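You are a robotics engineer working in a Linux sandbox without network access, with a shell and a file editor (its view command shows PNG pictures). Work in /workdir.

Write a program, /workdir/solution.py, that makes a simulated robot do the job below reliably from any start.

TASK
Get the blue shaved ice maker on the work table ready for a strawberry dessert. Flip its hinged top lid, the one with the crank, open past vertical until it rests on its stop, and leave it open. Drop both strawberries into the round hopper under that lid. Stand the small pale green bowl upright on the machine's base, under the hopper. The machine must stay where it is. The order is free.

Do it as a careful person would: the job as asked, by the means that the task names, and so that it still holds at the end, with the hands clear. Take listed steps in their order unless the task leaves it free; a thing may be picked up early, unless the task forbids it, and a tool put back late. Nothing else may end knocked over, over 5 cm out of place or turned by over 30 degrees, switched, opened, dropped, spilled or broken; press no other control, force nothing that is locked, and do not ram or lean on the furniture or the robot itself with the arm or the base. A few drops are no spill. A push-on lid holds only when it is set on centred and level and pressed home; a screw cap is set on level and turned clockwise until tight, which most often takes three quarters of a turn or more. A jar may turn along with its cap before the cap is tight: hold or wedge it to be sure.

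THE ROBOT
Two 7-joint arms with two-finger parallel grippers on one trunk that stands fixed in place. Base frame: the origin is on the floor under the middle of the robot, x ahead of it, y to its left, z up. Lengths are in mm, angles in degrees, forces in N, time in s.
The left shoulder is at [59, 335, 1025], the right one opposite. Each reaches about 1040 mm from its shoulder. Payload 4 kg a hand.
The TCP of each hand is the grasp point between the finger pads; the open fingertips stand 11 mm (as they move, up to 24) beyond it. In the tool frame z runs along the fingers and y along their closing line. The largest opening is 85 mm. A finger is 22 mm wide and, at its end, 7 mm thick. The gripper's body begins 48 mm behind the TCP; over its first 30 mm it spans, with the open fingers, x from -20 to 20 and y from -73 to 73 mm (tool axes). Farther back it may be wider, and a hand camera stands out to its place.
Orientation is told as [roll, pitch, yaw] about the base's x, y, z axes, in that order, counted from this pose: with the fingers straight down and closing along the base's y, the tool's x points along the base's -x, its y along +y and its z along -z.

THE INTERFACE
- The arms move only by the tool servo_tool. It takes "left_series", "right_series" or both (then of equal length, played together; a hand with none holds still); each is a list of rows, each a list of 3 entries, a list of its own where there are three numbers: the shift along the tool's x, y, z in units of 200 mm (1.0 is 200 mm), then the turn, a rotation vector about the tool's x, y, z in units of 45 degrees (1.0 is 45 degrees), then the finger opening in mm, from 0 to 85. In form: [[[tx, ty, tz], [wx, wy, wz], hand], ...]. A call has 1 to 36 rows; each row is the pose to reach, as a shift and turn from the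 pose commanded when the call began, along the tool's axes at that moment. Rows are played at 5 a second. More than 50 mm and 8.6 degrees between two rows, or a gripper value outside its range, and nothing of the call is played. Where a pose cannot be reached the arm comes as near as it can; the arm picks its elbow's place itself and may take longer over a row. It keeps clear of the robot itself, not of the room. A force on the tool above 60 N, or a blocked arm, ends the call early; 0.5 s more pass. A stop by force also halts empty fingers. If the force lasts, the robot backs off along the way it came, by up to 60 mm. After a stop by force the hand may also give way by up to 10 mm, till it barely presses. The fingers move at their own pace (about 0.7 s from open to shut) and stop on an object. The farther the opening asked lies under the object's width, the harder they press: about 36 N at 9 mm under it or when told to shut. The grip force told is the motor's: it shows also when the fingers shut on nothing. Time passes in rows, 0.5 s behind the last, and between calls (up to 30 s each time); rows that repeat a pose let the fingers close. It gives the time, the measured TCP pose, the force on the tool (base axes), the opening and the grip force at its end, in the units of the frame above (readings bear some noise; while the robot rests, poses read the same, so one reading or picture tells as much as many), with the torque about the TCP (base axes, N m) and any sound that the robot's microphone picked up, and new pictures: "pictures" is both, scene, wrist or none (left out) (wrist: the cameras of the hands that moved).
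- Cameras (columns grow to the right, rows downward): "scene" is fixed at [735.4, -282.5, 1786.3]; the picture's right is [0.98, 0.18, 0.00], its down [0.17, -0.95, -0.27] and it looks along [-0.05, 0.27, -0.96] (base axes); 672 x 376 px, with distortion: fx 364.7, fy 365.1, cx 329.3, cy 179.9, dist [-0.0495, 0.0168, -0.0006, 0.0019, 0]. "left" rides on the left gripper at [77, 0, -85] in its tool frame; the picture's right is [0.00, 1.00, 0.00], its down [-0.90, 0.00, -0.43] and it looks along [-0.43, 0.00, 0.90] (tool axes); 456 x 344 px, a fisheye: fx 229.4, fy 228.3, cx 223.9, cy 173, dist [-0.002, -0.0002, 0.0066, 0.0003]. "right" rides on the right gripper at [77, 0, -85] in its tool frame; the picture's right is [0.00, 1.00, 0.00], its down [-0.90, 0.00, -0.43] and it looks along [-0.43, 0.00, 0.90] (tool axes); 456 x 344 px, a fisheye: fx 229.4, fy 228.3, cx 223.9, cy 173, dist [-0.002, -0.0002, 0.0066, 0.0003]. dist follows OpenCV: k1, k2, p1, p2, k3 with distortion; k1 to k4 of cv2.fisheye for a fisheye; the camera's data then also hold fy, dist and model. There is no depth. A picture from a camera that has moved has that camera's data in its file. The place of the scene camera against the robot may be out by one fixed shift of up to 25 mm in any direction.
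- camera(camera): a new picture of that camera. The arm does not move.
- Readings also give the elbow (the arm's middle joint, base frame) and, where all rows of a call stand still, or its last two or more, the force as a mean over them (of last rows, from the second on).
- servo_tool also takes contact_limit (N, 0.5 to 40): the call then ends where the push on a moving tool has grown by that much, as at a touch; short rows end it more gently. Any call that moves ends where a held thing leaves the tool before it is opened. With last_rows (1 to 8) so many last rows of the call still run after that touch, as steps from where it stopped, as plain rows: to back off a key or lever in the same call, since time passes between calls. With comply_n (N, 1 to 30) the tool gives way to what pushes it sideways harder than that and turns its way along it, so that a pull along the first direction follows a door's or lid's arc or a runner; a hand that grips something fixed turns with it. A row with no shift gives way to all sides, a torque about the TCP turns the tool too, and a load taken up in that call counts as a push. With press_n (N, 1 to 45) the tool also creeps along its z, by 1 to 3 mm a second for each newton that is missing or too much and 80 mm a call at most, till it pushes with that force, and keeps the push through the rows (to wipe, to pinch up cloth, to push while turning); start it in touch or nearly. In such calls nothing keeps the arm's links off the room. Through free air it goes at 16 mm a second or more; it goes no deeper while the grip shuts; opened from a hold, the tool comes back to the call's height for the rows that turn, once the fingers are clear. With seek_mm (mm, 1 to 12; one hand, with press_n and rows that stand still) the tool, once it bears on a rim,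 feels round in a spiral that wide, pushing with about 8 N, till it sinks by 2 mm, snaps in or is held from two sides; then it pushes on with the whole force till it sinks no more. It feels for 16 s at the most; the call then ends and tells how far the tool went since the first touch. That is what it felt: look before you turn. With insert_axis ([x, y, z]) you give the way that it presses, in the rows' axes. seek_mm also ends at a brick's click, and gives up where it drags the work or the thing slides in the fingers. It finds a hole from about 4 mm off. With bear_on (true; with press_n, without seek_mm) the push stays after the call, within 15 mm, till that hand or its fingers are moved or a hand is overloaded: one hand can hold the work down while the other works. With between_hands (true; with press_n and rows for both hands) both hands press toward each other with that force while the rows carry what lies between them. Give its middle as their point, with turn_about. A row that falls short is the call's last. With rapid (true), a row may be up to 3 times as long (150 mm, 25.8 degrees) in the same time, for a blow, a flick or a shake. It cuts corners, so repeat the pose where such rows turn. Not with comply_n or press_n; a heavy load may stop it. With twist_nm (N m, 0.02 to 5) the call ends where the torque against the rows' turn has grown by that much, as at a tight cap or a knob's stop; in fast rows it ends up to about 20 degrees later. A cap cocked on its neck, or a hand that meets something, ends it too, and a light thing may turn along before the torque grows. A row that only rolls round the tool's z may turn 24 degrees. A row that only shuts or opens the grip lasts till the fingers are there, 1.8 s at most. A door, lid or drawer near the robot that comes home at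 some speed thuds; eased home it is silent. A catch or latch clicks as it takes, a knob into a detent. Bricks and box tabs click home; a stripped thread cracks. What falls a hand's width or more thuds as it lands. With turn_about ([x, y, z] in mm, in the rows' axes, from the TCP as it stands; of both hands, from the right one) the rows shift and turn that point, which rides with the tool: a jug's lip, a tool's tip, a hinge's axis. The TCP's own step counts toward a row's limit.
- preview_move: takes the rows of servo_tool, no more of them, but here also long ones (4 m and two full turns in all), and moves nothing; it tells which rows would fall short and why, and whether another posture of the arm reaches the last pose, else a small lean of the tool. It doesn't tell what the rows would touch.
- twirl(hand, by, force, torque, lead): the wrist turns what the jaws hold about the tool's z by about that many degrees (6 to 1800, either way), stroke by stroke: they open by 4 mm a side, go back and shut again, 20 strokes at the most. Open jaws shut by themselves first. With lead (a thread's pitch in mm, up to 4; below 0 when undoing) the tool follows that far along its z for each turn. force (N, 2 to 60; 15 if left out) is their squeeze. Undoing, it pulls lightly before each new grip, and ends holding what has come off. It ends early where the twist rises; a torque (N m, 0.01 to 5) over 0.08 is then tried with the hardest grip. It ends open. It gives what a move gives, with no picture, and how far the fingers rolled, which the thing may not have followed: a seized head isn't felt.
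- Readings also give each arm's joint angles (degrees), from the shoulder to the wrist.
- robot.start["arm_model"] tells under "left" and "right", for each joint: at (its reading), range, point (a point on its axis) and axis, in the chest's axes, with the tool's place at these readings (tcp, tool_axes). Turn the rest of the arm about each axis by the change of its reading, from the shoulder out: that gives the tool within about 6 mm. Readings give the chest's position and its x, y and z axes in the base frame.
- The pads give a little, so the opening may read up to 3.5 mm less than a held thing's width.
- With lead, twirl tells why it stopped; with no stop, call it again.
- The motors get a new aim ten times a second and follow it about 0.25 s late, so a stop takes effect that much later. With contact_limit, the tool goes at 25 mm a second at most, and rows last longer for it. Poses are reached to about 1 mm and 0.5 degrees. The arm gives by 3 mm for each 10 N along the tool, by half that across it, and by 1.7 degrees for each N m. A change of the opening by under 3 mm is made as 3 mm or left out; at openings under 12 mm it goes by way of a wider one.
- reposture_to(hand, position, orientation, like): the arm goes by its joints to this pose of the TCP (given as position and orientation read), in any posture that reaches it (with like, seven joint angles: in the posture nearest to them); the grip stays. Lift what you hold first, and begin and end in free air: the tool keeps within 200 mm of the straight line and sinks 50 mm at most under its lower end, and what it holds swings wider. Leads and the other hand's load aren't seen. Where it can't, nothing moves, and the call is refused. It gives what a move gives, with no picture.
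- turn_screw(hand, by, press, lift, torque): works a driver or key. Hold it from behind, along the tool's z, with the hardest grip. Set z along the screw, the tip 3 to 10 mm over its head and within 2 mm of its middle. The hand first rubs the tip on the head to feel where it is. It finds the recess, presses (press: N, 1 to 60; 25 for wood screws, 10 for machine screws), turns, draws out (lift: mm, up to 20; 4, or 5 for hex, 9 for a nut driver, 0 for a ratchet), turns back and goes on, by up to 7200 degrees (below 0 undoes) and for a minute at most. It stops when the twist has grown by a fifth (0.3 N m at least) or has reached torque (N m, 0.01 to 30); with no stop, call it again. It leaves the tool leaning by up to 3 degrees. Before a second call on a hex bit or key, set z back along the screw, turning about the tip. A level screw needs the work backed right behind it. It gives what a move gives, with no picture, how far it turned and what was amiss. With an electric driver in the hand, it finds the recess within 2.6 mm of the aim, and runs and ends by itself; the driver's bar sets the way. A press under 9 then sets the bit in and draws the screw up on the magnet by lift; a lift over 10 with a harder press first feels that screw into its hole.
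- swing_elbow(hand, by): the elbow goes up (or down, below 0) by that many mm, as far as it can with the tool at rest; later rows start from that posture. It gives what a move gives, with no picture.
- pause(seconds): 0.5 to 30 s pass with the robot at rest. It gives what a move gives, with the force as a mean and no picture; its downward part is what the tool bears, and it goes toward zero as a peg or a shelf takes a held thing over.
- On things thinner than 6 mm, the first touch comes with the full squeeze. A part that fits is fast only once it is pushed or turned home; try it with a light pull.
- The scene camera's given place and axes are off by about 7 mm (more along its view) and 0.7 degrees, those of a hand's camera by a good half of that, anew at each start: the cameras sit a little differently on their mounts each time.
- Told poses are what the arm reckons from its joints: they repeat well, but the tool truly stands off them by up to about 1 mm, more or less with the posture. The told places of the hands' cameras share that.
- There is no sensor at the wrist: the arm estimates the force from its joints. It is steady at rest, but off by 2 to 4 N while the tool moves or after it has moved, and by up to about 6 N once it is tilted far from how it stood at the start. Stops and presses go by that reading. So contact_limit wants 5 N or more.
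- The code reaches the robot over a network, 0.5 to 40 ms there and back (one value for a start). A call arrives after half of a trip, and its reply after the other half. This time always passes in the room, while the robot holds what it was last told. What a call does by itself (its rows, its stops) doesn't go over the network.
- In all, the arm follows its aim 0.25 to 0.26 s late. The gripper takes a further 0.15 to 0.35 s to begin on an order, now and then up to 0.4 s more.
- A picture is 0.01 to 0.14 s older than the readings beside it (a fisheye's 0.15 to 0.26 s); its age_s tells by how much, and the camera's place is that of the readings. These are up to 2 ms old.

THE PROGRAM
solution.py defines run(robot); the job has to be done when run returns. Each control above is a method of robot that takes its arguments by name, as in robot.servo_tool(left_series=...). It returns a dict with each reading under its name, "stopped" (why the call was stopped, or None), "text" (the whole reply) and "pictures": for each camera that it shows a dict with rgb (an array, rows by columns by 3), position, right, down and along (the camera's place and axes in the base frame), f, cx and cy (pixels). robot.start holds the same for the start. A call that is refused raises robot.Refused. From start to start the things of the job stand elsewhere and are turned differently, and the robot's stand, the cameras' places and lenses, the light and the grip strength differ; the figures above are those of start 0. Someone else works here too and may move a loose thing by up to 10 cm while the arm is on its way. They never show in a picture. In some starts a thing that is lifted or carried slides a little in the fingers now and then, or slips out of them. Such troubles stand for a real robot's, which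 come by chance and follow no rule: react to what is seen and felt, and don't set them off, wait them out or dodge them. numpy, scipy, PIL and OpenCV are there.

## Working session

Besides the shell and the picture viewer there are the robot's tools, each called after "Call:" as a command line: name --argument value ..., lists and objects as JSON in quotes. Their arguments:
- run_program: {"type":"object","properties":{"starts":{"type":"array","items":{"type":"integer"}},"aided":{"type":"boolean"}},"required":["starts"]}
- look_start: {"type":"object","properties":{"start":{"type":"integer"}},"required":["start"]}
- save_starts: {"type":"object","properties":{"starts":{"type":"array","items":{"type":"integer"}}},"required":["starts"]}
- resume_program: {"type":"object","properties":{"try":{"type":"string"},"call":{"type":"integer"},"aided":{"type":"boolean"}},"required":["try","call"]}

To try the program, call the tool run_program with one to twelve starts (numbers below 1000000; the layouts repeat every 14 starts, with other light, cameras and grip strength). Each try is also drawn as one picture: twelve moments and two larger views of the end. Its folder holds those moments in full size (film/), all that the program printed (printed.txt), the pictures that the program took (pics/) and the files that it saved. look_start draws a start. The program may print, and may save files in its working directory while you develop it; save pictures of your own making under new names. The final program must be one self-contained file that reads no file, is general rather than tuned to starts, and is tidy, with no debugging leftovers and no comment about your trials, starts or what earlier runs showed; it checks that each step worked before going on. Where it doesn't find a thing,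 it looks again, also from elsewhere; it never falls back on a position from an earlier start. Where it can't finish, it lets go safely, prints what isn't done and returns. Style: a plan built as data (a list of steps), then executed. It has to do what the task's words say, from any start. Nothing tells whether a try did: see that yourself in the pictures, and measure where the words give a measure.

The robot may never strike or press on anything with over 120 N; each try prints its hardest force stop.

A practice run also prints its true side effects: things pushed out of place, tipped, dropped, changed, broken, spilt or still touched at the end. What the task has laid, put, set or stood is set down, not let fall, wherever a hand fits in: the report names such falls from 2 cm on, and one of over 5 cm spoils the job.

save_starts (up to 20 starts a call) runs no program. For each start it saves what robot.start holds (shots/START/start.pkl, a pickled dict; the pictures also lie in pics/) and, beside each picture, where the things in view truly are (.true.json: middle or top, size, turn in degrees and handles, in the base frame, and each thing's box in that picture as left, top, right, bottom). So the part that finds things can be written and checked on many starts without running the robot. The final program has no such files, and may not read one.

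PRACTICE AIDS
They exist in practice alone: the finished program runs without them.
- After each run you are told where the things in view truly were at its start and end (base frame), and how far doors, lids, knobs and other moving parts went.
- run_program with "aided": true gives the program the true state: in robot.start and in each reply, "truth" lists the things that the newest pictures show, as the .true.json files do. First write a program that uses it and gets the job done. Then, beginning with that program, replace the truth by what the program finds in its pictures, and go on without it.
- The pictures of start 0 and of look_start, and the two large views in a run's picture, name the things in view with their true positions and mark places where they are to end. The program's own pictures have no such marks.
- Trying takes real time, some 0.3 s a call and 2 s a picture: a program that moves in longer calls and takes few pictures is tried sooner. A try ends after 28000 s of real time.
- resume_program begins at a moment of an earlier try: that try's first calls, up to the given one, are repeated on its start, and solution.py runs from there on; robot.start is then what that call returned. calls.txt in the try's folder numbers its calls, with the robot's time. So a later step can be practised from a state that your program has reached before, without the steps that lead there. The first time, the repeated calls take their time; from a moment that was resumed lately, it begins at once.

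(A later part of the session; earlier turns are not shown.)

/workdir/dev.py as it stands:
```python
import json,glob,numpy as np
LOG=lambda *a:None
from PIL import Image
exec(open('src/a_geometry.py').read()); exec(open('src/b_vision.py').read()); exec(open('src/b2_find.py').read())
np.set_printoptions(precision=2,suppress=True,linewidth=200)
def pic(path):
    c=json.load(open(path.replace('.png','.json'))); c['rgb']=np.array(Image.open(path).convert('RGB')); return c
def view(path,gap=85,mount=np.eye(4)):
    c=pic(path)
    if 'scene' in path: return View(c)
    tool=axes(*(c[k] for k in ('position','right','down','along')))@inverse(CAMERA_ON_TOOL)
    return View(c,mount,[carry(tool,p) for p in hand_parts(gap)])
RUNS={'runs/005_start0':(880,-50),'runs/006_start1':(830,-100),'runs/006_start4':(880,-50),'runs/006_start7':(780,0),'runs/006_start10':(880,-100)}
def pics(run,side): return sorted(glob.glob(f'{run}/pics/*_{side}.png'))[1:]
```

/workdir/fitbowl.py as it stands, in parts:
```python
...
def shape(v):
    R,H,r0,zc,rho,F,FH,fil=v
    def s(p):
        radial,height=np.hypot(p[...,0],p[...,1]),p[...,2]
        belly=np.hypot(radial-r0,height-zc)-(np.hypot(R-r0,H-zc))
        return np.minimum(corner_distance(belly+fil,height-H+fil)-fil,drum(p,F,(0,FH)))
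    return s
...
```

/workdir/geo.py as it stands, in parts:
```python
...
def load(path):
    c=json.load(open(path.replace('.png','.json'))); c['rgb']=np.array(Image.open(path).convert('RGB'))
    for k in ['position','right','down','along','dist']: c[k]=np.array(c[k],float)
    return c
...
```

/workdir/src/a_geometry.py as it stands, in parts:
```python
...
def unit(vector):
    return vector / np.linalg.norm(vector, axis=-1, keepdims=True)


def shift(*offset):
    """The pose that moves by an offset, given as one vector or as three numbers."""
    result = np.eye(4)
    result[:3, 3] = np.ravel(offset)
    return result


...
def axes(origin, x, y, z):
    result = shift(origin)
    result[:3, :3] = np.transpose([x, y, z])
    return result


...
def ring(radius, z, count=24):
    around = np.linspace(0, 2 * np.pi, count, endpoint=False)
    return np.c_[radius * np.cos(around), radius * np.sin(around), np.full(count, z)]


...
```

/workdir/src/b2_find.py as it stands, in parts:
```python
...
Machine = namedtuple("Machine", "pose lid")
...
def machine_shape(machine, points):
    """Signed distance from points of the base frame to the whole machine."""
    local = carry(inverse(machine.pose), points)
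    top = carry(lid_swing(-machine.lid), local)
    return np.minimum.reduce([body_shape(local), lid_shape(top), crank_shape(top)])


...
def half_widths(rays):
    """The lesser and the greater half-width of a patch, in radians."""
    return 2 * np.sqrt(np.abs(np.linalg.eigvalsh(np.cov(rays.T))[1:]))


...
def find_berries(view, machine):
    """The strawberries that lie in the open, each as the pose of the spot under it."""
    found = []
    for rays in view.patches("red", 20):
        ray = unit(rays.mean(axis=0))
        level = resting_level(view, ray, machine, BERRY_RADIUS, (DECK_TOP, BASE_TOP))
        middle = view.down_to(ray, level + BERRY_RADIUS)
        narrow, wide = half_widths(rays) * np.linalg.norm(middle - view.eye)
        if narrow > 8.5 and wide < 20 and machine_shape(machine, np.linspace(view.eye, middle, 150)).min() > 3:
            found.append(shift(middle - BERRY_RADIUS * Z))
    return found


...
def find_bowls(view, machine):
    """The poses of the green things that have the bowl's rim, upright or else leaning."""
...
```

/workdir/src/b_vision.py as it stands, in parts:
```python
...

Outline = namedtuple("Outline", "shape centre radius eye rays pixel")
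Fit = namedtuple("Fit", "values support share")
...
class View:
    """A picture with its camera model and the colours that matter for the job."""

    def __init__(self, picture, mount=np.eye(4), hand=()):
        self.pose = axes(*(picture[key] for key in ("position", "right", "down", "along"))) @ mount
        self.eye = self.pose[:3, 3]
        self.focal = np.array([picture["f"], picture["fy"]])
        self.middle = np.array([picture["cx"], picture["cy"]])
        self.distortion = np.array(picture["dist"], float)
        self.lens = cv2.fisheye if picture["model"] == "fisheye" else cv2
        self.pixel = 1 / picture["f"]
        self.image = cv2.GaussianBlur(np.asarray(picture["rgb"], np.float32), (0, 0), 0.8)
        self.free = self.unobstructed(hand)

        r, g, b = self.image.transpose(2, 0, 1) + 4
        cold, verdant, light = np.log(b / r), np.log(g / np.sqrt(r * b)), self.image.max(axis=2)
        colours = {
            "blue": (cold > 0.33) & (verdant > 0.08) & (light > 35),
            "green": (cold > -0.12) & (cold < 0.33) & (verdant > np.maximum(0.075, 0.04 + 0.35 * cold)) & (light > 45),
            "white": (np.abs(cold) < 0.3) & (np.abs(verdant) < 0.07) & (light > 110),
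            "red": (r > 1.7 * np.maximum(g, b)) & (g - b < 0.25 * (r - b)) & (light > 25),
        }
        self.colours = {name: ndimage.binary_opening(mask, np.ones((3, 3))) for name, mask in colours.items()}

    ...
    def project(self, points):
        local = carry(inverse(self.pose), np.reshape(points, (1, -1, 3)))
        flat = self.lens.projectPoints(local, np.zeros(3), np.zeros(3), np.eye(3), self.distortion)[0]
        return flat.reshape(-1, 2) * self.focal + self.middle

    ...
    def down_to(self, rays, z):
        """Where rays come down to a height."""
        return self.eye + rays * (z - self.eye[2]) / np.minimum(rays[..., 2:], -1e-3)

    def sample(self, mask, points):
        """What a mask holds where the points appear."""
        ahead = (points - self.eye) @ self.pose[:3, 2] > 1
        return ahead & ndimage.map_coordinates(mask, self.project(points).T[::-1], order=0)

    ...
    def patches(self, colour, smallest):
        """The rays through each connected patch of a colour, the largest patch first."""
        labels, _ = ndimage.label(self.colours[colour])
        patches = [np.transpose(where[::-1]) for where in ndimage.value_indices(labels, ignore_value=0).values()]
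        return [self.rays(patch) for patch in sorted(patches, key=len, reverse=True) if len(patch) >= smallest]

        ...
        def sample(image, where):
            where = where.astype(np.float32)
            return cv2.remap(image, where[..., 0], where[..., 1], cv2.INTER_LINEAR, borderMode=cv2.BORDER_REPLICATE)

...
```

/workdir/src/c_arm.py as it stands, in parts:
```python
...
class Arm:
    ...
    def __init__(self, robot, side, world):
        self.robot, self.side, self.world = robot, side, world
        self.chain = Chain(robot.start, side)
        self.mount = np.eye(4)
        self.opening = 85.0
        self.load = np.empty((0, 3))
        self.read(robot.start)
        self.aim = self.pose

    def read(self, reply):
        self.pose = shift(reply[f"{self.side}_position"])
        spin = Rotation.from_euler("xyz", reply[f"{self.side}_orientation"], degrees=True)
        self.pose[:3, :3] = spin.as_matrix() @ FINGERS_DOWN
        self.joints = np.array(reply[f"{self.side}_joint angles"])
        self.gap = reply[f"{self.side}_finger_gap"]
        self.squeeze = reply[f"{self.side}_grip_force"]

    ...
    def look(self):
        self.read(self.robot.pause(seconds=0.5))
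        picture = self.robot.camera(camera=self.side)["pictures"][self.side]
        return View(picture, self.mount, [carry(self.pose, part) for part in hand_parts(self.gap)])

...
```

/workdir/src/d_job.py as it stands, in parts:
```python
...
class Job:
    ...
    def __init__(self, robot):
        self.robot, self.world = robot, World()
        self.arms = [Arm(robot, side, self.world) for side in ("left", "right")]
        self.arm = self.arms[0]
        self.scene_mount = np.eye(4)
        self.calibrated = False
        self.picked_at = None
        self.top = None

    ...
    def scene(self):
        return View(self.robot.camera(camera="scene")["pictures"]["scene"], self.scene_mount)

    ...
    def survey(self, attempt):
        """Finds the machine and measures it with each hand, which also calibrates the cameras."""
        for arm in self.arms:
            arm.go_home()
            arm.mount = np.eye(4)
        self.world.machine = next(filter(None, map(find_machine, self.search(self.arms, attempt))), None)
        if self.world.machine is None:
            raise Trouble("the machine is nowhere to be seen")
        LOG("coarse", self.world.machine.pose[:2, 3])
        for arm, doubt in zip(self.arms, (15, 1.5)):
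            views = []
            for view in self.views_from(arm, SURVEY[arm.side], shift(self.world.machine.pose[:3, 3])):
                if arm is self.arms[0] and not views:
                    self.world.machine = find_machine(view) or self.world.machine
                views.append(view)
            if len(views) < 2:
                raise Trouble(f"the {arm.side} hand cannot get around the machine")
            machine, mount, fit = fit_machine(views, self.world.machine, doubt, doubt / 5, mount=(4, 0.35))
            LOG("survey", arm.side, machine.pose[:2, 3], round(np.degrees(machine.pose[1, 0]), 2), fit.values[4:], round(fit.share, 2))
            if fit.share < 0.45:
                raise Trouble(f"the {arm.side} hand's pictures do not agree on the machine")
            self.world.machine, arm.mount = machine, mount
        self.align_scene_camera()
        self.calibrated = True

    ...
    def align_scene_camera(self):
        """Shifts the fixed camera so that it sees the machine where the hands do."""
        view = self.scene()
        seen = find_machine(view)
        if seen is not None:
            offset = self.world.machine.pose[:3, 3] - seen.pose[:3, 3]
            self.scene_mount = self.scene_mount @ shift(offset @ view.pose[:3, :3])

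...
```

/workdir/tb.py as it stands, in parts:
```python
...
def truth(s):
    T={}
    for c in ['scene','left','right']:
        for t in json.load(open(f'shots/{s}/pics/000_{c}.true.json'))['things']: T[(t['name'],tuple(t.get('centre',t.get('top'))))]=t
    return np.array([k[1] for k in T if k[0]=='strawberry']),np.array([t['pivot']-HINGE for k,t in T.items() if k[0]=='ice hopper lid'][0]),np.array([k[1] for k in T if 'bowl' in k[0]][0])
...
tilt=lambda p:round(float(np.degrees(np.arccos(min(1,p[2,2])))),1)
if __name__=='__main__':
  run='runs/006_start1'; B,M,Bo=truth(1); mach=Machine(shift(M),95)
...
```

View /tmp/m.png

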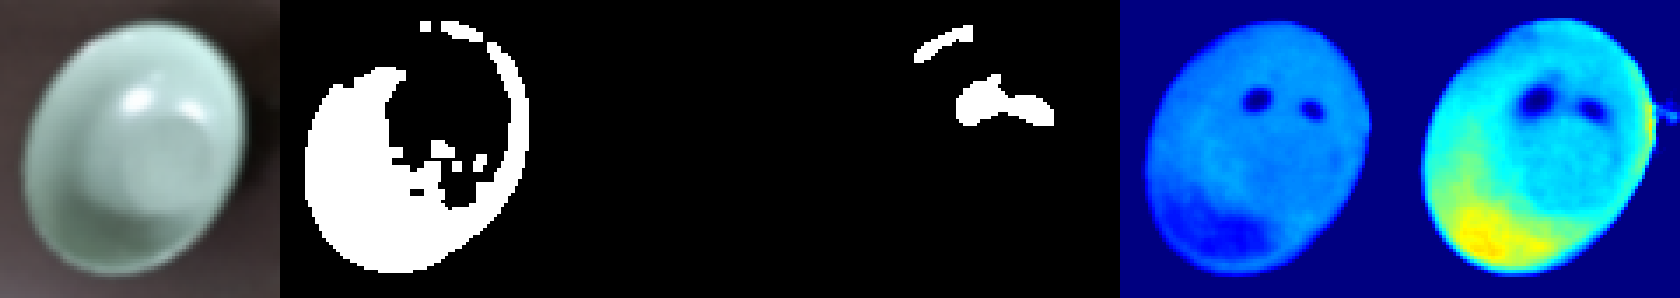

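```bash
cd /workdir && cat > colstat.py <<'E'
from tb import *
import re,pickle
T={s:truth(s) for s in range(14)}
def chroma(v):
    r,g,b=v.image.transpose(2,0,1)+4
    return np.log(b/r),np.log(g/np.sqrt(r*b)),v.image.max(2)
def runs():
    seen=set()
    for d in sorted(glob.glob('runs/0*_start*')):
        s=int(d.split('start')[1])
        if d[5:8] in('008','009','011','020') or int(d[5:8])>20 and len(glob.glob(d+'/pics/*png'))>25:
            yield d,s
if __name__=='__main__':
  for d,s in runs():
    B,M,Bo=T[s%14]; row=f'{s}'
    for side in ('scene','right'):
        fs=pics(d,side)
        f=fs[0] if side=='scene' else fs[4] if len(fs)>4 else None
        if side=='right':
            # first hover picture over the bowl
            best=[f for f in fs[4:] if 200<np.linalg.norm(np.array(json.load(open(f.replace('.png','.json')))['position'])-Bo)<330]
            if not best: continue
            f=best[0]
        v=view(f,30); cold,verd,light=chroma(v)
        P=np.concatenate([ring(r,42,60) for r in np.linspace(3,26 if side=='scene' else 40,10)])+Bo*(1,1,0)+710*Z
        px=v.project(P).round().astype(int); ok=(px>=0).all(1)&(px[:,0]<v.image.shape[1])&(px[:,1]<v.image.shape[0]); px=px[ok]
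        g=lambda a:a[px[:,1],px[:,0]]
        # neutral reference
        w=view(fs[0] if side=='right' else f); c2,v2,l2=chroma(w); m=(l2>150)&(l2<245)&(abs(c2)<.25)&(abs(v2)<.06)
        row+=f" | {side[0]} cold {np.percentile(g(cold),[10,50,90]).round(2)} verd {np.percentile(g(verd),[10,50,90]).round(3)} L{np.median(g(light)):.0f} in {g(v.colours['green']).mean():.2f} white {np.median(c2[m]):.2f} {np.median(v2[m]):.3f}"
    print(row)
E
sed -i 's/precision=2/precision=3/' dev.py; python colstat.py
```

```text
1 | s cold [0.04 0.05 0.06] verd [0.09  0.13  0.139] L201 in 0.96 white -0.03 0.008 | r cold [0.02 0.04 0.05] verd [0.123 0.149 0.177] L215 in 0.96 white -0.06 0.033
100 | s cold [0.14 0.15 0.16] verd [0.112 0.124 0.141] L177 in 0.96 white -0.07 0.010 | r cold [0.15 0.18 0.18] verd [0.102 0.121 0.154] L173 in 0.90 white 0.07 -0.001
101 | s cold [0.05 0.06 0.07] verd [0.096 0.128 0.135] L156 in 0.95 white -0.05 -0.004 | r cold [0.1  0.12 0.13] verd [0.118 0.134 0.168] L196 in 0.97 white 0.00 0.020
102 | s cold [0.14 0.17 0.17] verd [0.122 0.145 0.162] L220 in 0.97 white 0.04 0.028 | r cold [0.1  0.14 0.14] verd [0.115 0.132 0.181] L180 in 0.96 white 0.02 0.015
103 | s cold [0.09 0.1  0.11] verd [0.113 0.129 0.138] L177 in 0.97 white -0.08 0.011 | r cold [0.14 0.16 0.17] verd [0.121 0.14  0.178] L178 in 0.96 white 0.04 0.021
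104 | s cold [0.03 0.09 0.1 ] verd [0.082 0.132 0.141] L204 in 0.90 white -0.07 0.022 | r cold [0.09 0.11 0.12] verd [0.13  0.15  0.191] L166 in 0.98 white 0.02 0.022
105 | s cold [0.01 0.03 0.06] verd [0.14  0.167 0.178] L120 in 0.99 white -0.06 0.023 | r cold [0.06 0.09 0.1 ] verd [0.105 0.126 0.163] L203 in 0.96 white -0.01 0.001
106 | s cold [0.11 0.16 0.16] verd [0.067 0.13  0.137] L187 in 0.87 white 0.02 0.012 | r cold [0.12 0.15 0.16] verd [0.105 0.127 0.151] L157 in 0.94 white 0.03 0.010
107 | s cold [0.11 0.16 0.16] verd [0.081 0.135 0.149] L210 in 0.91 white -0.05 0.029 | r cold [0.15 0.18 0.19] verd [0.146 0.166 0.208] L165 in 0.98 white 0.08 0.037
108 | s cold [0.15 0.17 0.18] verd [0.107 0.139 0.148] L201 in 0.96 white -0.05 0.032 | r cold [0.12 0.15 0.15] verd [0.108 0.137 0.161] L184 in 0.96 white 0.03 0.017
109 | s cold [0.08 0.09 0.1 ] verd [0.095 0.121 0.127] L209 in 0.94 white -0.10 0.010 | r cold [0.07 0.11 0.11] verd [0.095 0.128 0.161] L215 in 0.95 white -0.02 0.015
110 | s cold [0.1  0.12 0.13] verd [0.084 0.12  0.132] L210 in 0.95 white -0.10 0.024 | r cold [0.13 0.16 0.17] verd [0.114 0.146 0.178] L193 in 0.95 white 0.04 0.027
111 | s cold [0.05 0.08 0.09] verd [0.069 0.119 0.13 ] L208 in 0.88 white -0.14 0.019 | r cold [0.11 0.14 0.15] verd [0.112 0.132 0.17 ] L165 in 0.96 white 0.03 0.012
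112 | s cold [0.1  0.12 0.13] verd [0.084 0.117 0.134] L228 in 0.94 white 0.00 0.017 | r cold [0.15 0.17 0.17] verd [0.105 0.127 0.15 ] L199 in 0.93 white 0.03 0.013
113 | s cold [0.05 0.06 0.06] verd [0.101 0.135 0.14 ] L195 in 0.99 white -0.16 0.032 | r cold [0.09 0.12 0.13] verd [0.116 0.133 0.181] L202 in 0.96 white 0.00 0.016
116 | s cold [0.05 0.06 0.07] verd [0.126 0.146 0.158] L186 in 0.98 white -0.03 0.015 | r cold [0.02 0.04 0.05] verd [0.113 0.132 0.164] L193 in 0.96 white -0.05 0.008
120 | s cold [0.11 0.14 0.15] verd [0.081 0.131 0.146] L207 in 0.93 white 0.01 0.021 | r cold [0.02 0.05 0.05] verd [0.139 0.152 0.192] L184 in 0.98 white -0.05 0.032
121 | s cold [0.13 0.14 0.15] verd [0.101 0.137 0.149] L202 in 0.95 white -0.05 0.024 | r cold [0.01 0.03 0.04] verd [0.098 0.118 0.154] L207 in 0.95 white -0.07 0.003
122 | s cold [0.1  0.14 0.14] verd [0.075 0.112 0.125] L213 in 0.90 white -0.09 0.012 | r cold [0.13 0.15 0.15] verd [0.104 0.124 0.161] L174 in 0.95 white 0.03 0.001
123 | s cold [-0.01  0.02  0.02] verd [0.065 0.103 0.117] L210 in 0.79 white -0.21 0.012 | r cold [0.02 0.05 0.06] verd [0.093 0.12  0.154] L210 in 0.94 white -0.06 0.006
124 | s cold [0.12 0.13 0.13] verd [0.115 0.132 0.142] L178 in 0.96 white 0.00 0.010 | r cold [0.07 0.09 0.1 ] verd [0.105 0.132 0.157] L192 in 0.96 white -0.01 0.011
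125 | s cold [0.12 0.14 0.14] verd [0.093 0.117 0.132] L164 in 0.95 white -0.09 0.009 | r cold [0.1  0.13 0.14] verd [0.069 0.087 0.125] L188 in 0.46 white 0.03 -0.032
126 | s cold [0.07 0.1  0.11] verd [0.09  0.118 0.133] L208 in 0.94 white -0.13 0.028 | r cold [0.07 0.09 0.1 ] verd [0.115 0.134 0.156] L172 in 0.97 white 0.00 0.009
127 | s cold [0.07 0.09 0.09] verd [0.09  0.14  0.156] L215 in 0.95 white 0.01 0.018 | r cold [-0.16 -0.09  0.08] verd [-0.     0.058  0.168] L36 in 0.42 white -0.01 0.006
```

```bash
cd /workdir && cat > /tmp/lidcol.py <<'E'
import sys; sys.path.insert(0,'/workdir')
from colstat import *
out=[]
for d,s in runs():
    B,M,Bo=T[s%14]; row=f'{s}'; r=[]
    for side in ('scene','right'):
        fs=pics(d,side)
        best=[fs[0]] if side=='scene' else [f for f in fs[4:] if 200<np.linalg.norm(np.array(json.load(open(f.replace('.png','.json')))['position'])-Bo)<330]
        if not best: continue
        v=view(best[0],30); cold,verd,light=chroma(v)
        P=np.concatenate([ring(r,42,60) for r in np.linspace(3,26 if side=='scene' else 40,10)])+Bo*(1,1,0)+710*Z
        g=lambda a:np.median(v.sample(a,P) if 0 else ndimage.map_coordinates(a,v.project(P).T[::-1],order=0))
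        bc,bv=g(cold),g(verd)
        L=[]
        for f in fs[:1] if side=='scene' else fs[:3]:
            w=view(f); Q=np.concatenate([ring(r,218) for r in (20,28,36)])+M
            px=w.project(Q).T[::-1]; ok=w.sample(w.colours['white'],Q)
            L.append(np.transpose([ndimage.map_coordinates(a,px,order=0)[ok] for a in chroma(w)]))
        L=np.concatenate(L); lc,lv,ll=np.median(L,axis=0)
        row+=f' | {side[0]} n{len(L)} lid {lc:.2f} {lv:.3f} L{ll:.0f} bowl-lid {bc-lc:.2f} {bv-lv:.3f}'
    print(row)
E
python /tmp/lidcol.py
```

```text
1 | s n65 lid -0.02 0.005 L242 bowl-lid 0.08 0.125 | r n212 lid -0.03 0.012 L252 bowl-lid 0.07 0.138
100 | s n68 lid 0.03 0.003 L255 bowl-lid 0.12 0.121 | r n196 lid 0.07 -0.004 L218 bowl-lid 0.11 0.125
101 | s n67 lid -0.00 -0.000 L254 bowl-lid 0.06 0.128 | r n214 lid 0.00 0.001 L255 bowl-lid 0.12 0.132
102 | s n67 lid 0.00 0.002 L254 bowl-lid 0.16 0.143 | r n208 lid 0.03 0.003 L235 bowl-lid 0.10 0.129
103 | s n64 lid -0.01 0.003 L228 bowl-lid 0.11 0.125 | r n206 lid 0.04 0.010 L252 bowl-lid 0.13 0.130
104 | s n42 lid -0.00 0.010 L224 bowl-lid 0.09 0.122 | r n203 lid 0.02 0.015 L228 bowl-lid 0.09 0.134
105 | s n68 lid -0.00 0.002 L254 bowl-lid 0.03 0.165 | r n206 lid 0.00 -0.004 L234 bowl-lid 0.09 0.131
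106 | s n59 lid 0.03 0.007 L253 bowl-lid 0.12 0.123 | r n202 lid 0.04 0.002 L230 bowl-lid 0.11 0.125
107 | s n56 lid 0.06 0.014 L239 bowl-lid 0.10 0.120 | r n201 lid 0.08 0.033 L227 bowl-lid 0.10 0.133
108 | s n68 lid 0.06 0.016 L239 bowl-lid 0.12 0.124 | r n207 lid 0.03 0.008 L242 bowl-lid 0.12 0.129
109 | s n63 lid 0.00 0.000 L254 bowl-lid 0.09 0.120 | r n212 lid 0.00 0.001 L255 bowl-lid 0.11 0.128
110 | s n70 lid 0.01 -0.002 L248 bowl-lid 0.11 0.122 | r n209 lid 0.04 0.012 L227 bowl-lid 0.12 0.134
111 | s n50 lid 0.00 0.001 L213 bowl-lid 0.08 0.119 | r n207 lid 0.03 0.006 L252 bowl-lid 0.11 0.126
112 | s n65 lid 0.02 0.005 L244 bowl-lid 0.10 0.112 | r n210 lid 0.02 0.002 L254 bowl-lid 0.14 0.125
113 | s n71 lid -0.03 0.010 L252 bowl-lid 0.09 0.125 | r n210 lid 0.00 0.001 L254 bowl-lid 0.12 0.132
116 | s n67 lid -0.01 0.011 L246 bowl-lid 0.07 0.135 | r n208 lid -0.04 0.002 L231 bowl-lid 0.08 0.130
120 | s n57 lid 0.02 0.007 L254 bowl-lid 0.13 0.124 | r n210 lid -0.03 0.017 L250 bowl-lid 0.07 0.135
121 | s n63 lid 0.00 0.001 L254 bowl-lid 0.14 0.135 | r n212 lid -0.02 -0.000 L254 bowl-lid 0.05 0.118
122 | s n57 lid 0.03 0.000 L244 bowl-lid 0.11 0.111 | r n206 lid 0.03 -0.002 L228 bowl-lid 0.12 0.126
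123 | s n36 lid -0.06 -0.005 L210 bowl-lid 0.08 0.108 | r n212 lid -0.00 -0.000 L254 bowl-lid 0.05 0.120
124 | s n59 lid 0.03 0.002 L243 bowl-lid 0.10 0.130 | r n208 lid -0.00 0.003 L240 bowl-lid 0.09 0.129
125 | s n63 lid 0.04 -0.003 L211 bowl-lid 0.10 0.121 | r n206 lid 0.03 -0.035 L245 bowl-lid 0.10 0.122
126 | s n45 lid 0.02 0.009 L224 bowl-lid 0.08 0.110 | r n206 lid 0.01 0.006 L221 bowl-lid 0.08 0.128
127 | s n69 lid 0.00 0.007 L251 bowl-lid 0.09 0.133 | r n209 lid 0.00 -0.000 L246 bowl-lid -0.00 0.023
```

```bash
cd /workdir && cat > /tmp/berrystat.py <<'E'
import sys; sys.path.insert(0,'/workdir')
from colstat import *
import collections
tr=collections.defaultdict(list); fa=[]
items=[(f,s) for d,s in runs() for side in ('scene','left','right') for f in (pics(d,side) if side=='scene' else pics(d,side)[:7] if side=='left' else pics(d,side)[:3])]+[(f'shots/{s}/pics/000_scene.png',s) for s in range(20)]
for f,s in items:
    B,M,Bo=T[s%14]; v=view(f,50); sc='scene' in f
    for rays in v.patches('red',20):
        ray=unit(rays.mean(0)); mid=v.down_to(ray,723); n,w=half_widths(rays)*np.linalg.norm(mid-v.eye)
        if n>7 and w<22 and np.linalg.norm(mid[:2]-M[:2])>110:
            r,g,b=v.image.transpose(2,0,1)+4
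            px=v.project(mid[None])[0].round().astype(int); R=g[px[1],px[0]]
            side_=unit(np.cross(ray,Z+X*.01)); up=np.cross(ray,side_); a=np.linspace(0,6.28,24)[:,None]
            halo=mid+(w+8)*(np.cos(a)*side_+np.sin(a)*up)
            redness=np.log(r/g); hv=ndimage.map_coordinates(redness,v.project(halo).T[::-1],order=0); core=np.median(ndimage.map_coordinates(redness,v.project(v.eye+rays*100).T[::-1],order=0))
            fill=len(rays)*v.pixel**2*np.linalg.norm(mid-v.eye)**2/(np.pi*n*w)
            rec=(n,w,core,np.percentile(hv,80),fill)
            if np.linalg.norm(B[:,:2]-mid[:2],axis=1).min()<35: tr[sc].append(rec)
            else: fa.append((f.split('/')[1][-8:],f.split('/')[-1],(mid-M)[:2].round(),np.round(rec,2)))
for k,x in tr.items(): print('scene' if k else 'hand',len(x),'\n',np.percentile(x,[0,2,10,50,90,100],axis=0).round(2))
print(len(fa))
for x in sorted(fa,key=lambda x:-x[3][0])[:25]: print(*x)
E
python /tmp/berrystat.py; ls runs/020_start120/pics/*png | sed 's/.*\///' | tail -12 | tr '\n' ' '
```

```text
scene 181 
 [[ 7.96 10.12  0.72  0.08  0.98]
 [11.29 12.8   0.76  0.09  0.99]
 [12.17 13.97  0.79  0.11  1.  ]
 [14.1  15.03  0.84  0.15  1.04]
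 [14.95 15.89  0.9   0.19  1.13]
 [15.7  16.74  0.96  0.22  1.28]]
hand 338 
 [[ 7.06  9.75  0.75 -0.02  0.95]
 [ 7.94 12.    0.79  0.05  0.98]
 [11.21 13.23  0.84  0.09  0.99]
 [13.42 14.45  0.95  0.15  1.02]
 [14.31 15.45  1.07  0.21  1.11]
 [15.28 17.39  1.17  0.32  1.23]]
113
start122 005_scene.png [133.  33.] [18.45 19.93  0.83  0.15  1.09]
start122 031_scene.png [133.  33.] [18.34 19.85  0.84  0.15  1.08]
start103 031_scene.png [135.  67.] [17.72 20.73  0.88  0.19  1.15]
start103 005_scene.png [135.  68.] [17.67 20.74  0.9   0.18  1.16]
start101 031_scene.png [149.  52.] [17.49 20.43  0.96  0.21  1.08]
start101 005_scene.png [148.  52.] [17.46 20.57  0.96  0.2   1.07]
start107 116_scene.png [182. 170.] [17.25 20.09  0.94  0.07  1.01]
start116 005_scene.png [137.  65.] [17.18 20.47  0.92  0.17  1.09]
start116 031_scene.png [137.  65.] [17.18 20.47  0.91  0.17  1.09]
start107 085_scene.png [182. 171.] [17.06 19.7   0.91  0.06  1.  ]
start107 045_scene.png [182. 170.] [17.03 20.46  0.92  0.06  0.99]
10 000_scene.png [165.  43.] [16.97 21.16  0.88  0.17  1.03]
start124 045_scene.png [206. 165.] [16.94 19.11  0.92  0.09  1.02]
8 000_scene.png [128.  14.] [16.92 18.51  0.89  0.09  1.16]
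0 000_scene.png [112.  54.] [16.9  18.75  0.88  0.12  1.09]
start123 093_scene.png [ 69. 225.] [16.88 21.35  0.83  0.22  1.1 ]
start123 140_scene.png [ 69. 225.] [16.88 21.35  0.83  0.22  1.1 ]
start126 097_scene.png [ 76. 178.] [16.87 21.92  0.88  0.18  1.09]
start126 140_scene.png [ 75. 179.] [16.86 21.69  0.88  0.19  1.09]
9 000_scene.png [124. -13.] [16.79 18.9   0.93  0.18  1.11]
start116 113_scene.png [138. 210.] [16.76 21.88  0.91  0.17  1.1 ]
start126 045_scene.png [ 76. 179.] [16.76 21.55  0.88  0.18  1.09]
start121 096_scene.png [141. 204.] [16.72 20.82  0.82  0.14  1.15]
start121 031_scene.png [138.  61.] [16.7  21.06  0.88  0.13  1.15]
start121 045_scene.png [141. 205.] [16.67 21.29  0.82  0.14  1.15]
105_left.png 108_left.png 135_left.png 136_scene.png 141_right.png 148_right.png 152_right.png 155_right.png 163_right.png 172_right.png 176_right.png 180_right.png 
```

```bash
cd /workdir && sed -i 's/^for x in sorted(fa.*/for x in sorted([x for x in fa if x[2][1]<-100 or x[2][0]>260 or x[2][1]>260],key=lambda x:-x[3][0])[:30]: print(*x)/' /tmp/berrystat.py && python /tmp/berrystat.py | tail -31;  python - <<'E'
import cv2,numpy as np
a=cv2.imread('/workdir/runs/020_start120/pics/136_scene.png'); b=cv2.imread('/workdir/runs/020_start120/pics/163_right.png')
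cv2.imwrite('/tmp/m.png',np.hstack([a[:344],b]))
E
```

```text
113
2 000_scene.png [ 33. 506.] [14.42 15.42  0.89  0.18  1.06]
start127 005_scene.png [ 190. -298.] [10.89 21.04  0.75  0.32  1.38]
start127 090_scene.png [ 192. -299.] [10.44 17.97  0.76  0.33  1.42]
start127 157_scene.png [ 190. -299.] [10.12 21.1   0.76  0.34  1.3 ]
start127 045_scene.png [ 193. -299.] [10.06 18.19  0.75  0.34  1.38]
start124 013_left.png [ 194. -428.] [ 9.88 21.17  0.6   0.53  0.91]
start105 061_left.png [ 175. -274.] [ 8.57 20.17  0.74  0.26  1.12]
start102 005_scene.png [ 188. -245.] [ 8.54 21.43  0.66  0.26  0.98]
start102 108_scene.png [ 188. -245.] [ 8.43 21.43  0.66  0.32  0.97]
start102 194_scene.png [ 188. -245.] [ 8.41 21.56  0.68  0.25  0.97]
start113 012_left.png [ 196. -436.] [ 8.38 10.43  0.63  0.58  0.98]
start112 031_scene.png [ 164. -255.] [ 8.25 20.69  0.66  0.26  1.03]
start102 045_scene.png [ 187. -247.] [ 8.21 20.19  0.63  0.26  0.94]
start102 078_scene.png [ 188. -244.] [ 8.2  20.13  0.66  0.33  1.03]
start108 005_scene.png [ 176. -259.] [ 8.16 19.62  0.67  0.24  1.03]
start108 045_scene.png [ 176. -259.] [ 8.16 19.62  0.66  0.25  1.03]
start108 031_scene.png [ 176. -259.] [ 8.13 19.86  0.67  0.24  1.04]
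start105 012_left.png [ 174. -433.] [ 8.04 14.32  0.59  0.52  0.95]
8_start1 054_left.png [ 249. -320.] [8.   9.26 0.68 0.43 1.24]
start112 078_scene.png [ 165. -255.] [ 7.94 20.53  0.66  0.28  1.03]
start112 113_scene.png [ 163. -257.] [ 7.94 18.85  0.66  0.28  1.07]
start124 140_scene.png [ 177. -293.] [ 7.89 21.98  0.66  0.27  0.98]
start124 092_scene.png [ 177. -293.] [ 7.79 20.71  0.65  0.27  1.01]
start112 045_scene.png [ 164. -255.] [ 7.77 20.97  0.66  0.26  1.03]
start112 005_scene.png [ 165. -255.] [ 7.76 20.65  0.66  0.27  1.03]
start124 005_scene.png [ 177. -293.] [ 7.65 20.73  0.65  0.28  1.04]
start124 031_scene.png [ 177. -293.] [ 7.65 20.73  0.64  0.28  1.04]
start108 088_scene.png [ 176. -259.] [ 7.62 19.63  0.66  0.24  1.03]
start108 127_scene.png [ 176. -259.] [ 7.62 19.63  0.66  0.26  1.03]
start127 054_left.png [ 252. -329.] [7.61 8.92 0.68 0.36 1.26]
```

View /tmp/m.png

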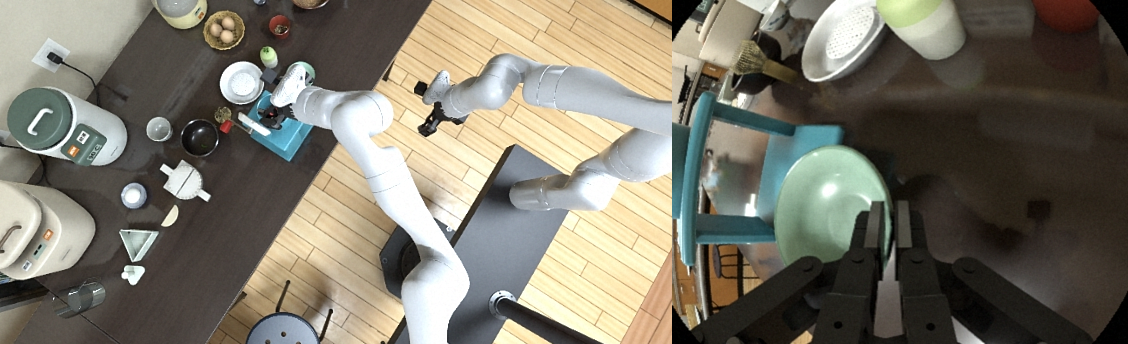

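```bash
cd /workdir && cat > /tmp/cast.py <<'E'
import sys; sys.path.insert(0,'/workdir')
from colstat import *
def cast(v,cw,vw,lo):
    c,d,l=chroma(v); m=(abs(c)<cw)&(abs(d)<vw)&(l>lo)&(l<245); return np.array([np.median(c[m]),np.median(d[m])])
V=[(.25,.06,150),(.15,.06,130),(.12,.06,130),(.15,.06,90),(.15,.05,170)]
R={'scene':[],'right':[]}
for d,s in runs():
    B,M,Bo=T[s%14]
    for side in R:
        fs=pics(d,side)
        best=[fs[0]] if side=='scene' else [f for f in fs[4:] if 200<np.linalg.norm(np.array(json.load(open(f.replace('.png','.json')))['position'])-Bo)<330]
        if not best or s==127: continue
        v=view(best[0],30); cold,verd,light=chroma(v)
        P=np.concatenate([ring(r,42,60) for r in np.linspace(3,26 if side=='scene' else 40,10)])+Bo*(1,1,0)+710*Z
        g=lambda a:np.median(ndimage.map_coordinates(a,v.project(P).T[::-1],order=0))
        b=np.array([g(cold),g(verd)]); ws=[view(f) for f in fs[:1 if side=='scene' else 3]]
        R[side].append([b]+[b-np.median([cast(w,*p) for w in ws],axis=0) for p in V])
for k,x in R.items():
    x=np.array(x); print(k)
    for i in range(x.shape[1]): print((['raw']+V)[i],x[:,i].mean(0),x[:,i].std(0),x[:,i].min(0),x[:,i].max(0))
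E
python /tmp/cast.py
```

```text
scene
raw [0.108 0.129] [0.044 0.013] [0.016 0.103] [0.171 0.167]
(0.25, 0.06, 150) [0.172 0.111] [0.052 0.013] [0.082 0.091] [0.23  0.145]
(0.15, 0.06, 130) [0.128 0.117] [0.043 0.013] [0.054 0.092] [0.22  0.154]
(0.12, 0.06, 130) [0.116 0.12 ] [0.036 0.013] [0.051 0.099] [0.193 0.155]
(0.15, 0.06, 90) [0.123 0.121] [0.038 0.014] [0.044 0.097] [0.19  0.158]
(0.15, 0.05, 170) [0.13  0.117] [0.051 0.015] [0.046 0.091] [0.224 0.154]
right
raw [0.115 0.132] [0.045 0.015] [0.032 0.087] [0.177 0.166]
(0.25, 0.06, 150) [0.217 0.112] [0.019 0.005] [0.128 0.105] [0.228 0.127]
(0.15, 0.06, 130) [0.185 0.114] [0.049 0.005] [0.088 0.107] [0.227 0.125]
(0.12, 0.06, 130) [0.164 0.116] [0.053 0.005] [0.088 0.109] [0.226 0.125]
(0.15, 0.06, 90) [0.185 0.116] [0.045 0.005] [0.098 0.109] [0.227 0.126]
(0.15, 0.05, 170) [0.172 0.117] [0.059 0.007] [0.082 0.105] [0.225 0.131]
```

```bash
cd /workdir && python - <<'E'
p='src/b_vision.py'; s=open(p).read()
s=s.replace('''Outline = namedtuple("Outline"''','''Camera = namedtuple("Camera", "mount cast", defaults=(np.eye(4), None))
Outline = namedtuple("Outline"''')
s=s.replace('''    """A picture with its camera model and the colours that matter for the job."""

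    def __init__(self, picture, mount=np.eye(4), hand=()):
        self.pose = axes(*(picture[key] for key in ("position", "right", "down", "along"))) @ mount
''','''    """A picture with its camera model and the colours that matter for the job.

    The camera tells how it sits off its mount and how green it draws white things. As long as
    that cast is unknown, the picture's own white things stand in for it.
    """

    def __init__(self, picture, camera=Camera(), hand=()):
        self.pose = axes(*(picture[key] for key in ("position", "right", "down", "along"))) @ camera.mount
''')
s=s.replace('''        colours = {
            "blue": (cold > 0.33) & (verdant > 0.08) & (light > 35),
            "green": (cold > -0.12) & (cold < 0.33) & (verdant > np.maximum(0.075, 0.04 + 0.35 * cold)) & (light > 45),
            "white": (np.abs(cold) < 0.3) & (np.abs(verdant) < 0.07) & (light > 110),
''','''        neutral = (np.abs(cold) < 0.15) & (np.abs(verdant) < 0.07) & (np.abs(light - 190) < 55)
        self.cast = np.median(np.r_[verdant[neutral], 0.0]) if camera.cast is None else camera.cast
        verdant -= self.cast
        colours = {
            "blue": (cold > 0.33) & (verdant > 0.065) & (light > 35),
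            "green": (np.abs(cold - 0.1) < 0.23) & (verdant > np.maximum(0.06, 0.025 + 0.35 * cold)) & (light > 45),
            "white": (np.abs(cold) < 0.3) & (np.abs(verdant) < 0.065) & (light > 110),
''')
open(p,'w').write(s)
p='src/b2_find.py'; s=open(p).read()
s=s.replace('''        if narrow > 8.5 and wide < 20 and machine_shape(machine, np.linspace(view.eye, middle, 150)).min() > 3:
''','''        in_sight = machine_shape(machine, np.linspace(view.eye, middle, 150)).min() > 3
        if narrow > max(9, 0.65 * wide) and wide < 20 and in_sight:
''')
open(p,'w').write(s)
p='src/c_arm.py'; s=open(p).read()
s=s.replace("self.mount = np.eye(4)","self.camera = Camera()").replace("View(picture, self.mount,","View(picture, self.camera,")
open(p,'w').write(s)
p='src/d_job.py'; s=open(p).read()
s=s.replace("self.scene_mount = np.eye(4)","self.scene_camera = Camera()").replace('["scene"], self.scene_mount)','["scene"], self.scene_camera)')
s=s.replace("arm.mount = np.eye(4)","arm.camera = Camera()")
s=s.replace("self.world.machine, arm.mount = machine, mount","self.world.machine, arm.camera = machine, Camera(mount, np.median([view.cast for view in views]))")
s=s.replace("self.scene_mount = self.scene_mount @ shift(offset @ view.pose[:3, :3])","self.scene_camera = Camera(self.scene_camera.mount @ shift(offset @ view.pose[:3, :3]), view.cast)")
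open(p,'w').write(s)
p='dev.py'; s=open(p).read()
s=s.replace("def view(path,gap=85,mount=np.eye(4)):","def view(path,gap=85,mount=np.eye(4),cast=None):").replace("View(c,mount,","View(c,Camera(mount,cast),")
open(p,'w').write(s)
E
grep -n "mount" src/d_job.py src/c_arm.py; cat mock.py mc.py
cat > regress.py <<'E'
"""bowl finding on all saved right-hand and scene pictures"""
from colstat import *
from multiprocessing import Pool
def one(a):
    d,s=a; B,M,Bo=T[s%14]; mach=Machine(shift(M),95); fs=pics(d,'right')
    cast=np.median([view(f).cast for f in fs[:3]]); out=[]
    for f in pics(d,'scene')[:1]+fs[:1]+fs[4:12]:
        v=view(f,30,cast=cast); r=[]
        for b in find_bowls(v,mach):
            e=np.linalg.norm(b[:2,3]-Bo[:2]); l=b[:3,3]-M
            r.append(f'{e:.0f}' if e<25 else f'({l[0]:.0f},{l[1]:.0f},{l[2]:.0f})'+('' if tilt(b)<1 else f't{tilt(b):.0f}'))
        out.append('+'.join(r) or '-')
    return f'{s} cast {cast:.3f} '+' '.join(out)
if __name__=='__main__':
    with Pool(2) as p:
        for r in p.imap(one,list(runs())): print(r)
E
time python regress.py
```

```text
src/d_job.py:150:            machine, mount, fit = fit_machine(views, self.world.machine, doubt, doubt / 5, mount=(4, 0.35))
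src/d_job.py:154:            self.world.machine, arm.camera = machine, Camera(mount, np.median([view.cast for view in views]))
src/d_job.py:167:            self.scene_camera = Camera(self.scene_camera.mount @ shift(offset @ view.pose[:3, :3]), view.cast)
import pickle,sys,time,numpy as np
src='\n'.join(open(f'src/{p}.py').read() for p in ['a_geometry','b_vision','b2_find','c_arm','d_job'])
exec(src)
np.set_printoptions(precision=1,suppress=True,linewidth=200)
LOGS=[]
def LOG(*a): LOGS.append(' '.join(map(str,a)))
START=pickle.load(open('shots/4/start.pkl','rb'))
class Robot:
    class Refused(Exception): pass
    def __init__(s):
        s.start=START; s.ch={k:Chain(START,k) for k in ('left','right')}
        s.J={k:np.array(START[k+'_joint angles']) for k in s.ch}; s.P={k:s.ch[k].forward(s.J[k])[0] for k in s.ch}
        s.open={k:85. for k in s.ch}; s.width=0; s.rows=0; s.hook=None; s.start=dict(START,**s.reply())
    def reply(s):
        d={'stopped':None}
        for k in s.ch:
            d[k+'_position']=s.P[k][:3,3]; d[k+'_orientation']=Rotation.from_matrix(s.P[k][:3,:3]@FINGERS_DOWN).as_euler('xyz',degrees=True)
            d[k+'_joint angles']=s.J[k]; d[k+'_finger_gap']=max(s.open[k],s.width); d[k+'_grip_force']=20 if s.open[k]<s.width else 0
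        return d
    def pause(s,seconds): return s.reply()
    def track(s,k,goal):
        ch=s.ch[k]; j=s.J[k]
        for g in trace(s.P[k],[goal],20,5):
            for _ in range(3):
                pose,points,dirs=ch.forward(j)
                e=np.r_[(g[:3,3]-pose[:3,3])/300,Rotation.from_matrix(g[:3,:3]@pose[:3,:3].T).as_rotvec()]
                Jm=np.r_[np.cross(dirs,pose[:3,3]-points).T/300,dirs.T]; j=j+np.degrees(Jm.T@np.linalg.solve(Jm@Jm.T+2e-4*np.eye(6),e))
        if np.abs(e).max()>.012 or beyond(j,*ch.limits.T).max()>0: LOG('STRAIN',k,j.round(),np.abs(e).max().round(3))
        s.J[k]=j; s.P[k]=goal
    def servo_tool(s,left_series=None,right_series=None,contact_limit=None):
        k='left' if left_series else 'right'; P0=s.P[k]
        for t,w,o in left_series or right_series:
            g=P0@displace(np.array(t)*200,np.array(w)*45)
            if np.abs(g-s.P[k]).max()>1e-6: s.track(k,g); s.hook and s.hook(k,g,o)
            s.open[k]=o; s.rows+=1
        return s.reply()
    def reposture_to(s,hand,position,orientation,like):
        s.J[hand]=np.array(like); s.P[hand]=s.ch[hand].forward(s.J[hand])[0]; return s.reply()
def setup(mxy,lid=95,yaw=0):
    r=Robot(); j=Job(r); LOGS.clear()
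    for a in j.arms: a.go_home(); a.look=lambda:None
    j.world.machine=Machine(shift(*mxy,TABLE_Z)@turn(Z,yaw),lid); j.calibrated=True
    j.search=lambda arms,attempt:[None]
    return r,j
def fake(j,thing,others=()):
    def sight(view,kind,near): j.world.obstacles=list(others); return thing
    j.world.sight=sight
def fit_bowl(view,guess,*a): return guess@displace((1.5,0,1),(1.5,.5,0)),100
def measure_lid(view,m): return m
def count_in_hopper(v,m): return 2
def find_bowls(v,m): return [m.pose@shift(BOWL_PLACE)]
def bowl(mxy,pose,yaw=0):
    r,j=setup(mxy,yaw=yaw); r.width=5; fake(j,pose)
    try: j.place_bowl(0); ok=j.bowl_is_placed(); j.inspect_top(); j.bowl_is_placed(); j.let_go(); return 'ok' if ok else 'nocheck'
    except Trouble as t: return str(t)
def berry(mxy,pose,others=(),yaw=0):
    r,j=setup(mxy,yaw=yaw); r.width=25; fake(j,pose,others)
    try: j.drop_berry(0); j.inspect_top(); j.let_go(); return 'ok'
    except Trouble as t: return str(t)
from mock import *
import mock,sys,collections
what=sys.argv[1]; N=int(sys.argv[2]); rng=np.random.default_rng(int(sys.argv[3]) if len(sys.argv)>3 else 0)
res=collections.Counter(); t0=time.time()
for k in range(N):
    mxy=np.array([rng.choice([780,830,880]),rng.choice([0,-50,-100])])+rng.normal(0,1,2); M=Machine(shift(*mxy,710),95)
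    while True:
        p=np.r_[mxy+((rng.uniform(-165,120),rng.uniform(-540,-60)) if what=='bowl' else (rng.uniform(-190,150),rng.uniform(-150,600))),710]
        if machine_shape(M,np.array([p+(0,0,8),p+(0,0,40)])).min()>(55 if what=='bowl' else 25) and p[1]<520: break
    t=time.time(); r=bowl(mxy,shift(p)) if what=='bowl' else berry(mxy,shift(p))
    res[r]+=1
    for l in LOGS:
        if 'placing' in l or 'drop' in l or 'via' in l: res[l]+=1
    if r!='ok' or any('STRAIN' in l for l in LOGS) or time.time()-t>15: print(mxy.round(),(p[:2]-mxy).round(),r,[l for l in LOGS if 'STRAIN' in l][:1],round(time.time()-t))
print(dict(res),round(time.time()-t0))
1 cast 0.028 18 4 7 4 9 (-2,-129,21)t17 (2,-12,12) - (2,-11,12)
100 cast 0.010 13 2 4 4 4 - (3,-150,19)t7 (-2,-20,12) - (1,-17,7)t2
101 cast 0.028 7 3 4 5 6 (-9,-129,17)t15 (1,-13,12) - (2,-12,12)
102 cast 0.022 (-36,-235,6)t7 0 5 5 6 5 - - - 5
103 cast 0.029 9 7 2 2 4 (-0,-139,22)t12 (-1,-15,12) - (0,-14,12)
104 cast 0.033 (-12,-265,-0) 2 1 1 1 6 (4,-139,14)t8 (0,-15,12) - (0,-14,12)
105 cast 0.012 8 7 6 4 5 (2,-138,14)t11 (6,-19,12) - (6,-19,12)
106 cast 0.015 15 5 4 4 4 4 (-1,-139,14)t9 (-5,-16,12) - (-2,-12,8)t1
107 cast 0.048 19 5 3 3 3 - - - - -
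108 cast 0.028 6 7 7 7 3 2 5 4 (4,-140,16)t9 (2,-14,6)
109 cast 0.021 8 6 5 4 10 (-2,-138,13)t8 (2,-11,12) - (6,-3,6)t1
110 cast 0.032 14 2 5 (-107,-395,0) (-106,-394,0) (-106,-394,0) (-106,-393,-0) (-1,-134,18)t11 (5,-15,12) -
111 cast 0.022 23 6 3 3 3 4 (-0,-140,22)t10 (3,-16,12) - (3,-16,12)
112 cast 0.018 17 1 1 2 2 2 (-1,-141,22)t14 (1,-19,12) - (1,-18,12)
113 cast 0.024 6 6 7 8 6 (5,-139,24)t13 (8,-15,12) - (8,-14,12)
116 cast 0.007 6 6 2 3 3 - (-121,-267,0) (-119,-271,6)t1 (-119,-272,7)t2 (-121,-273,8)
120 cast 0.032 20 2 4 3 2 2 (4,-127,18)t17 (4,-13,12) - (13,27,12)
121 cast -0.001 8 6 8 8 8 8 (-2,-130,18)t12 (4,-10,12) - (5,-8,12)
122 cast 0.010 14 8 8 8 5 5 4 4 (1,-137,20)t11 (8,-13,12)
123 cast 0.005 (-29,-344,-0) 6 1 1 2 1 (-0,-140,15)t7 (2,-17,12) - (2,-16,12)
124 cast 0.019 15 5 4 (-35,-294,0) (-36,-295,0) (-36,-295,0) (-36,-293,-0) (-4,-134,15)t12 (-1,-15,12) -
125 cast -0.021 20 7 6 6 - - - 7 7 6
126 cast 0.017 (15,-261,-0) 4 7 7 8 8 (4,-123,16)t16 (4,-9,12) - (5,-8,12)
127 cast 0.016 16 6 - - 6 2 0 8 (2,-144,20)t10 (3,-17,12)
real	0m9.870s
user	0m18.224s
sys	0m0.271s
```

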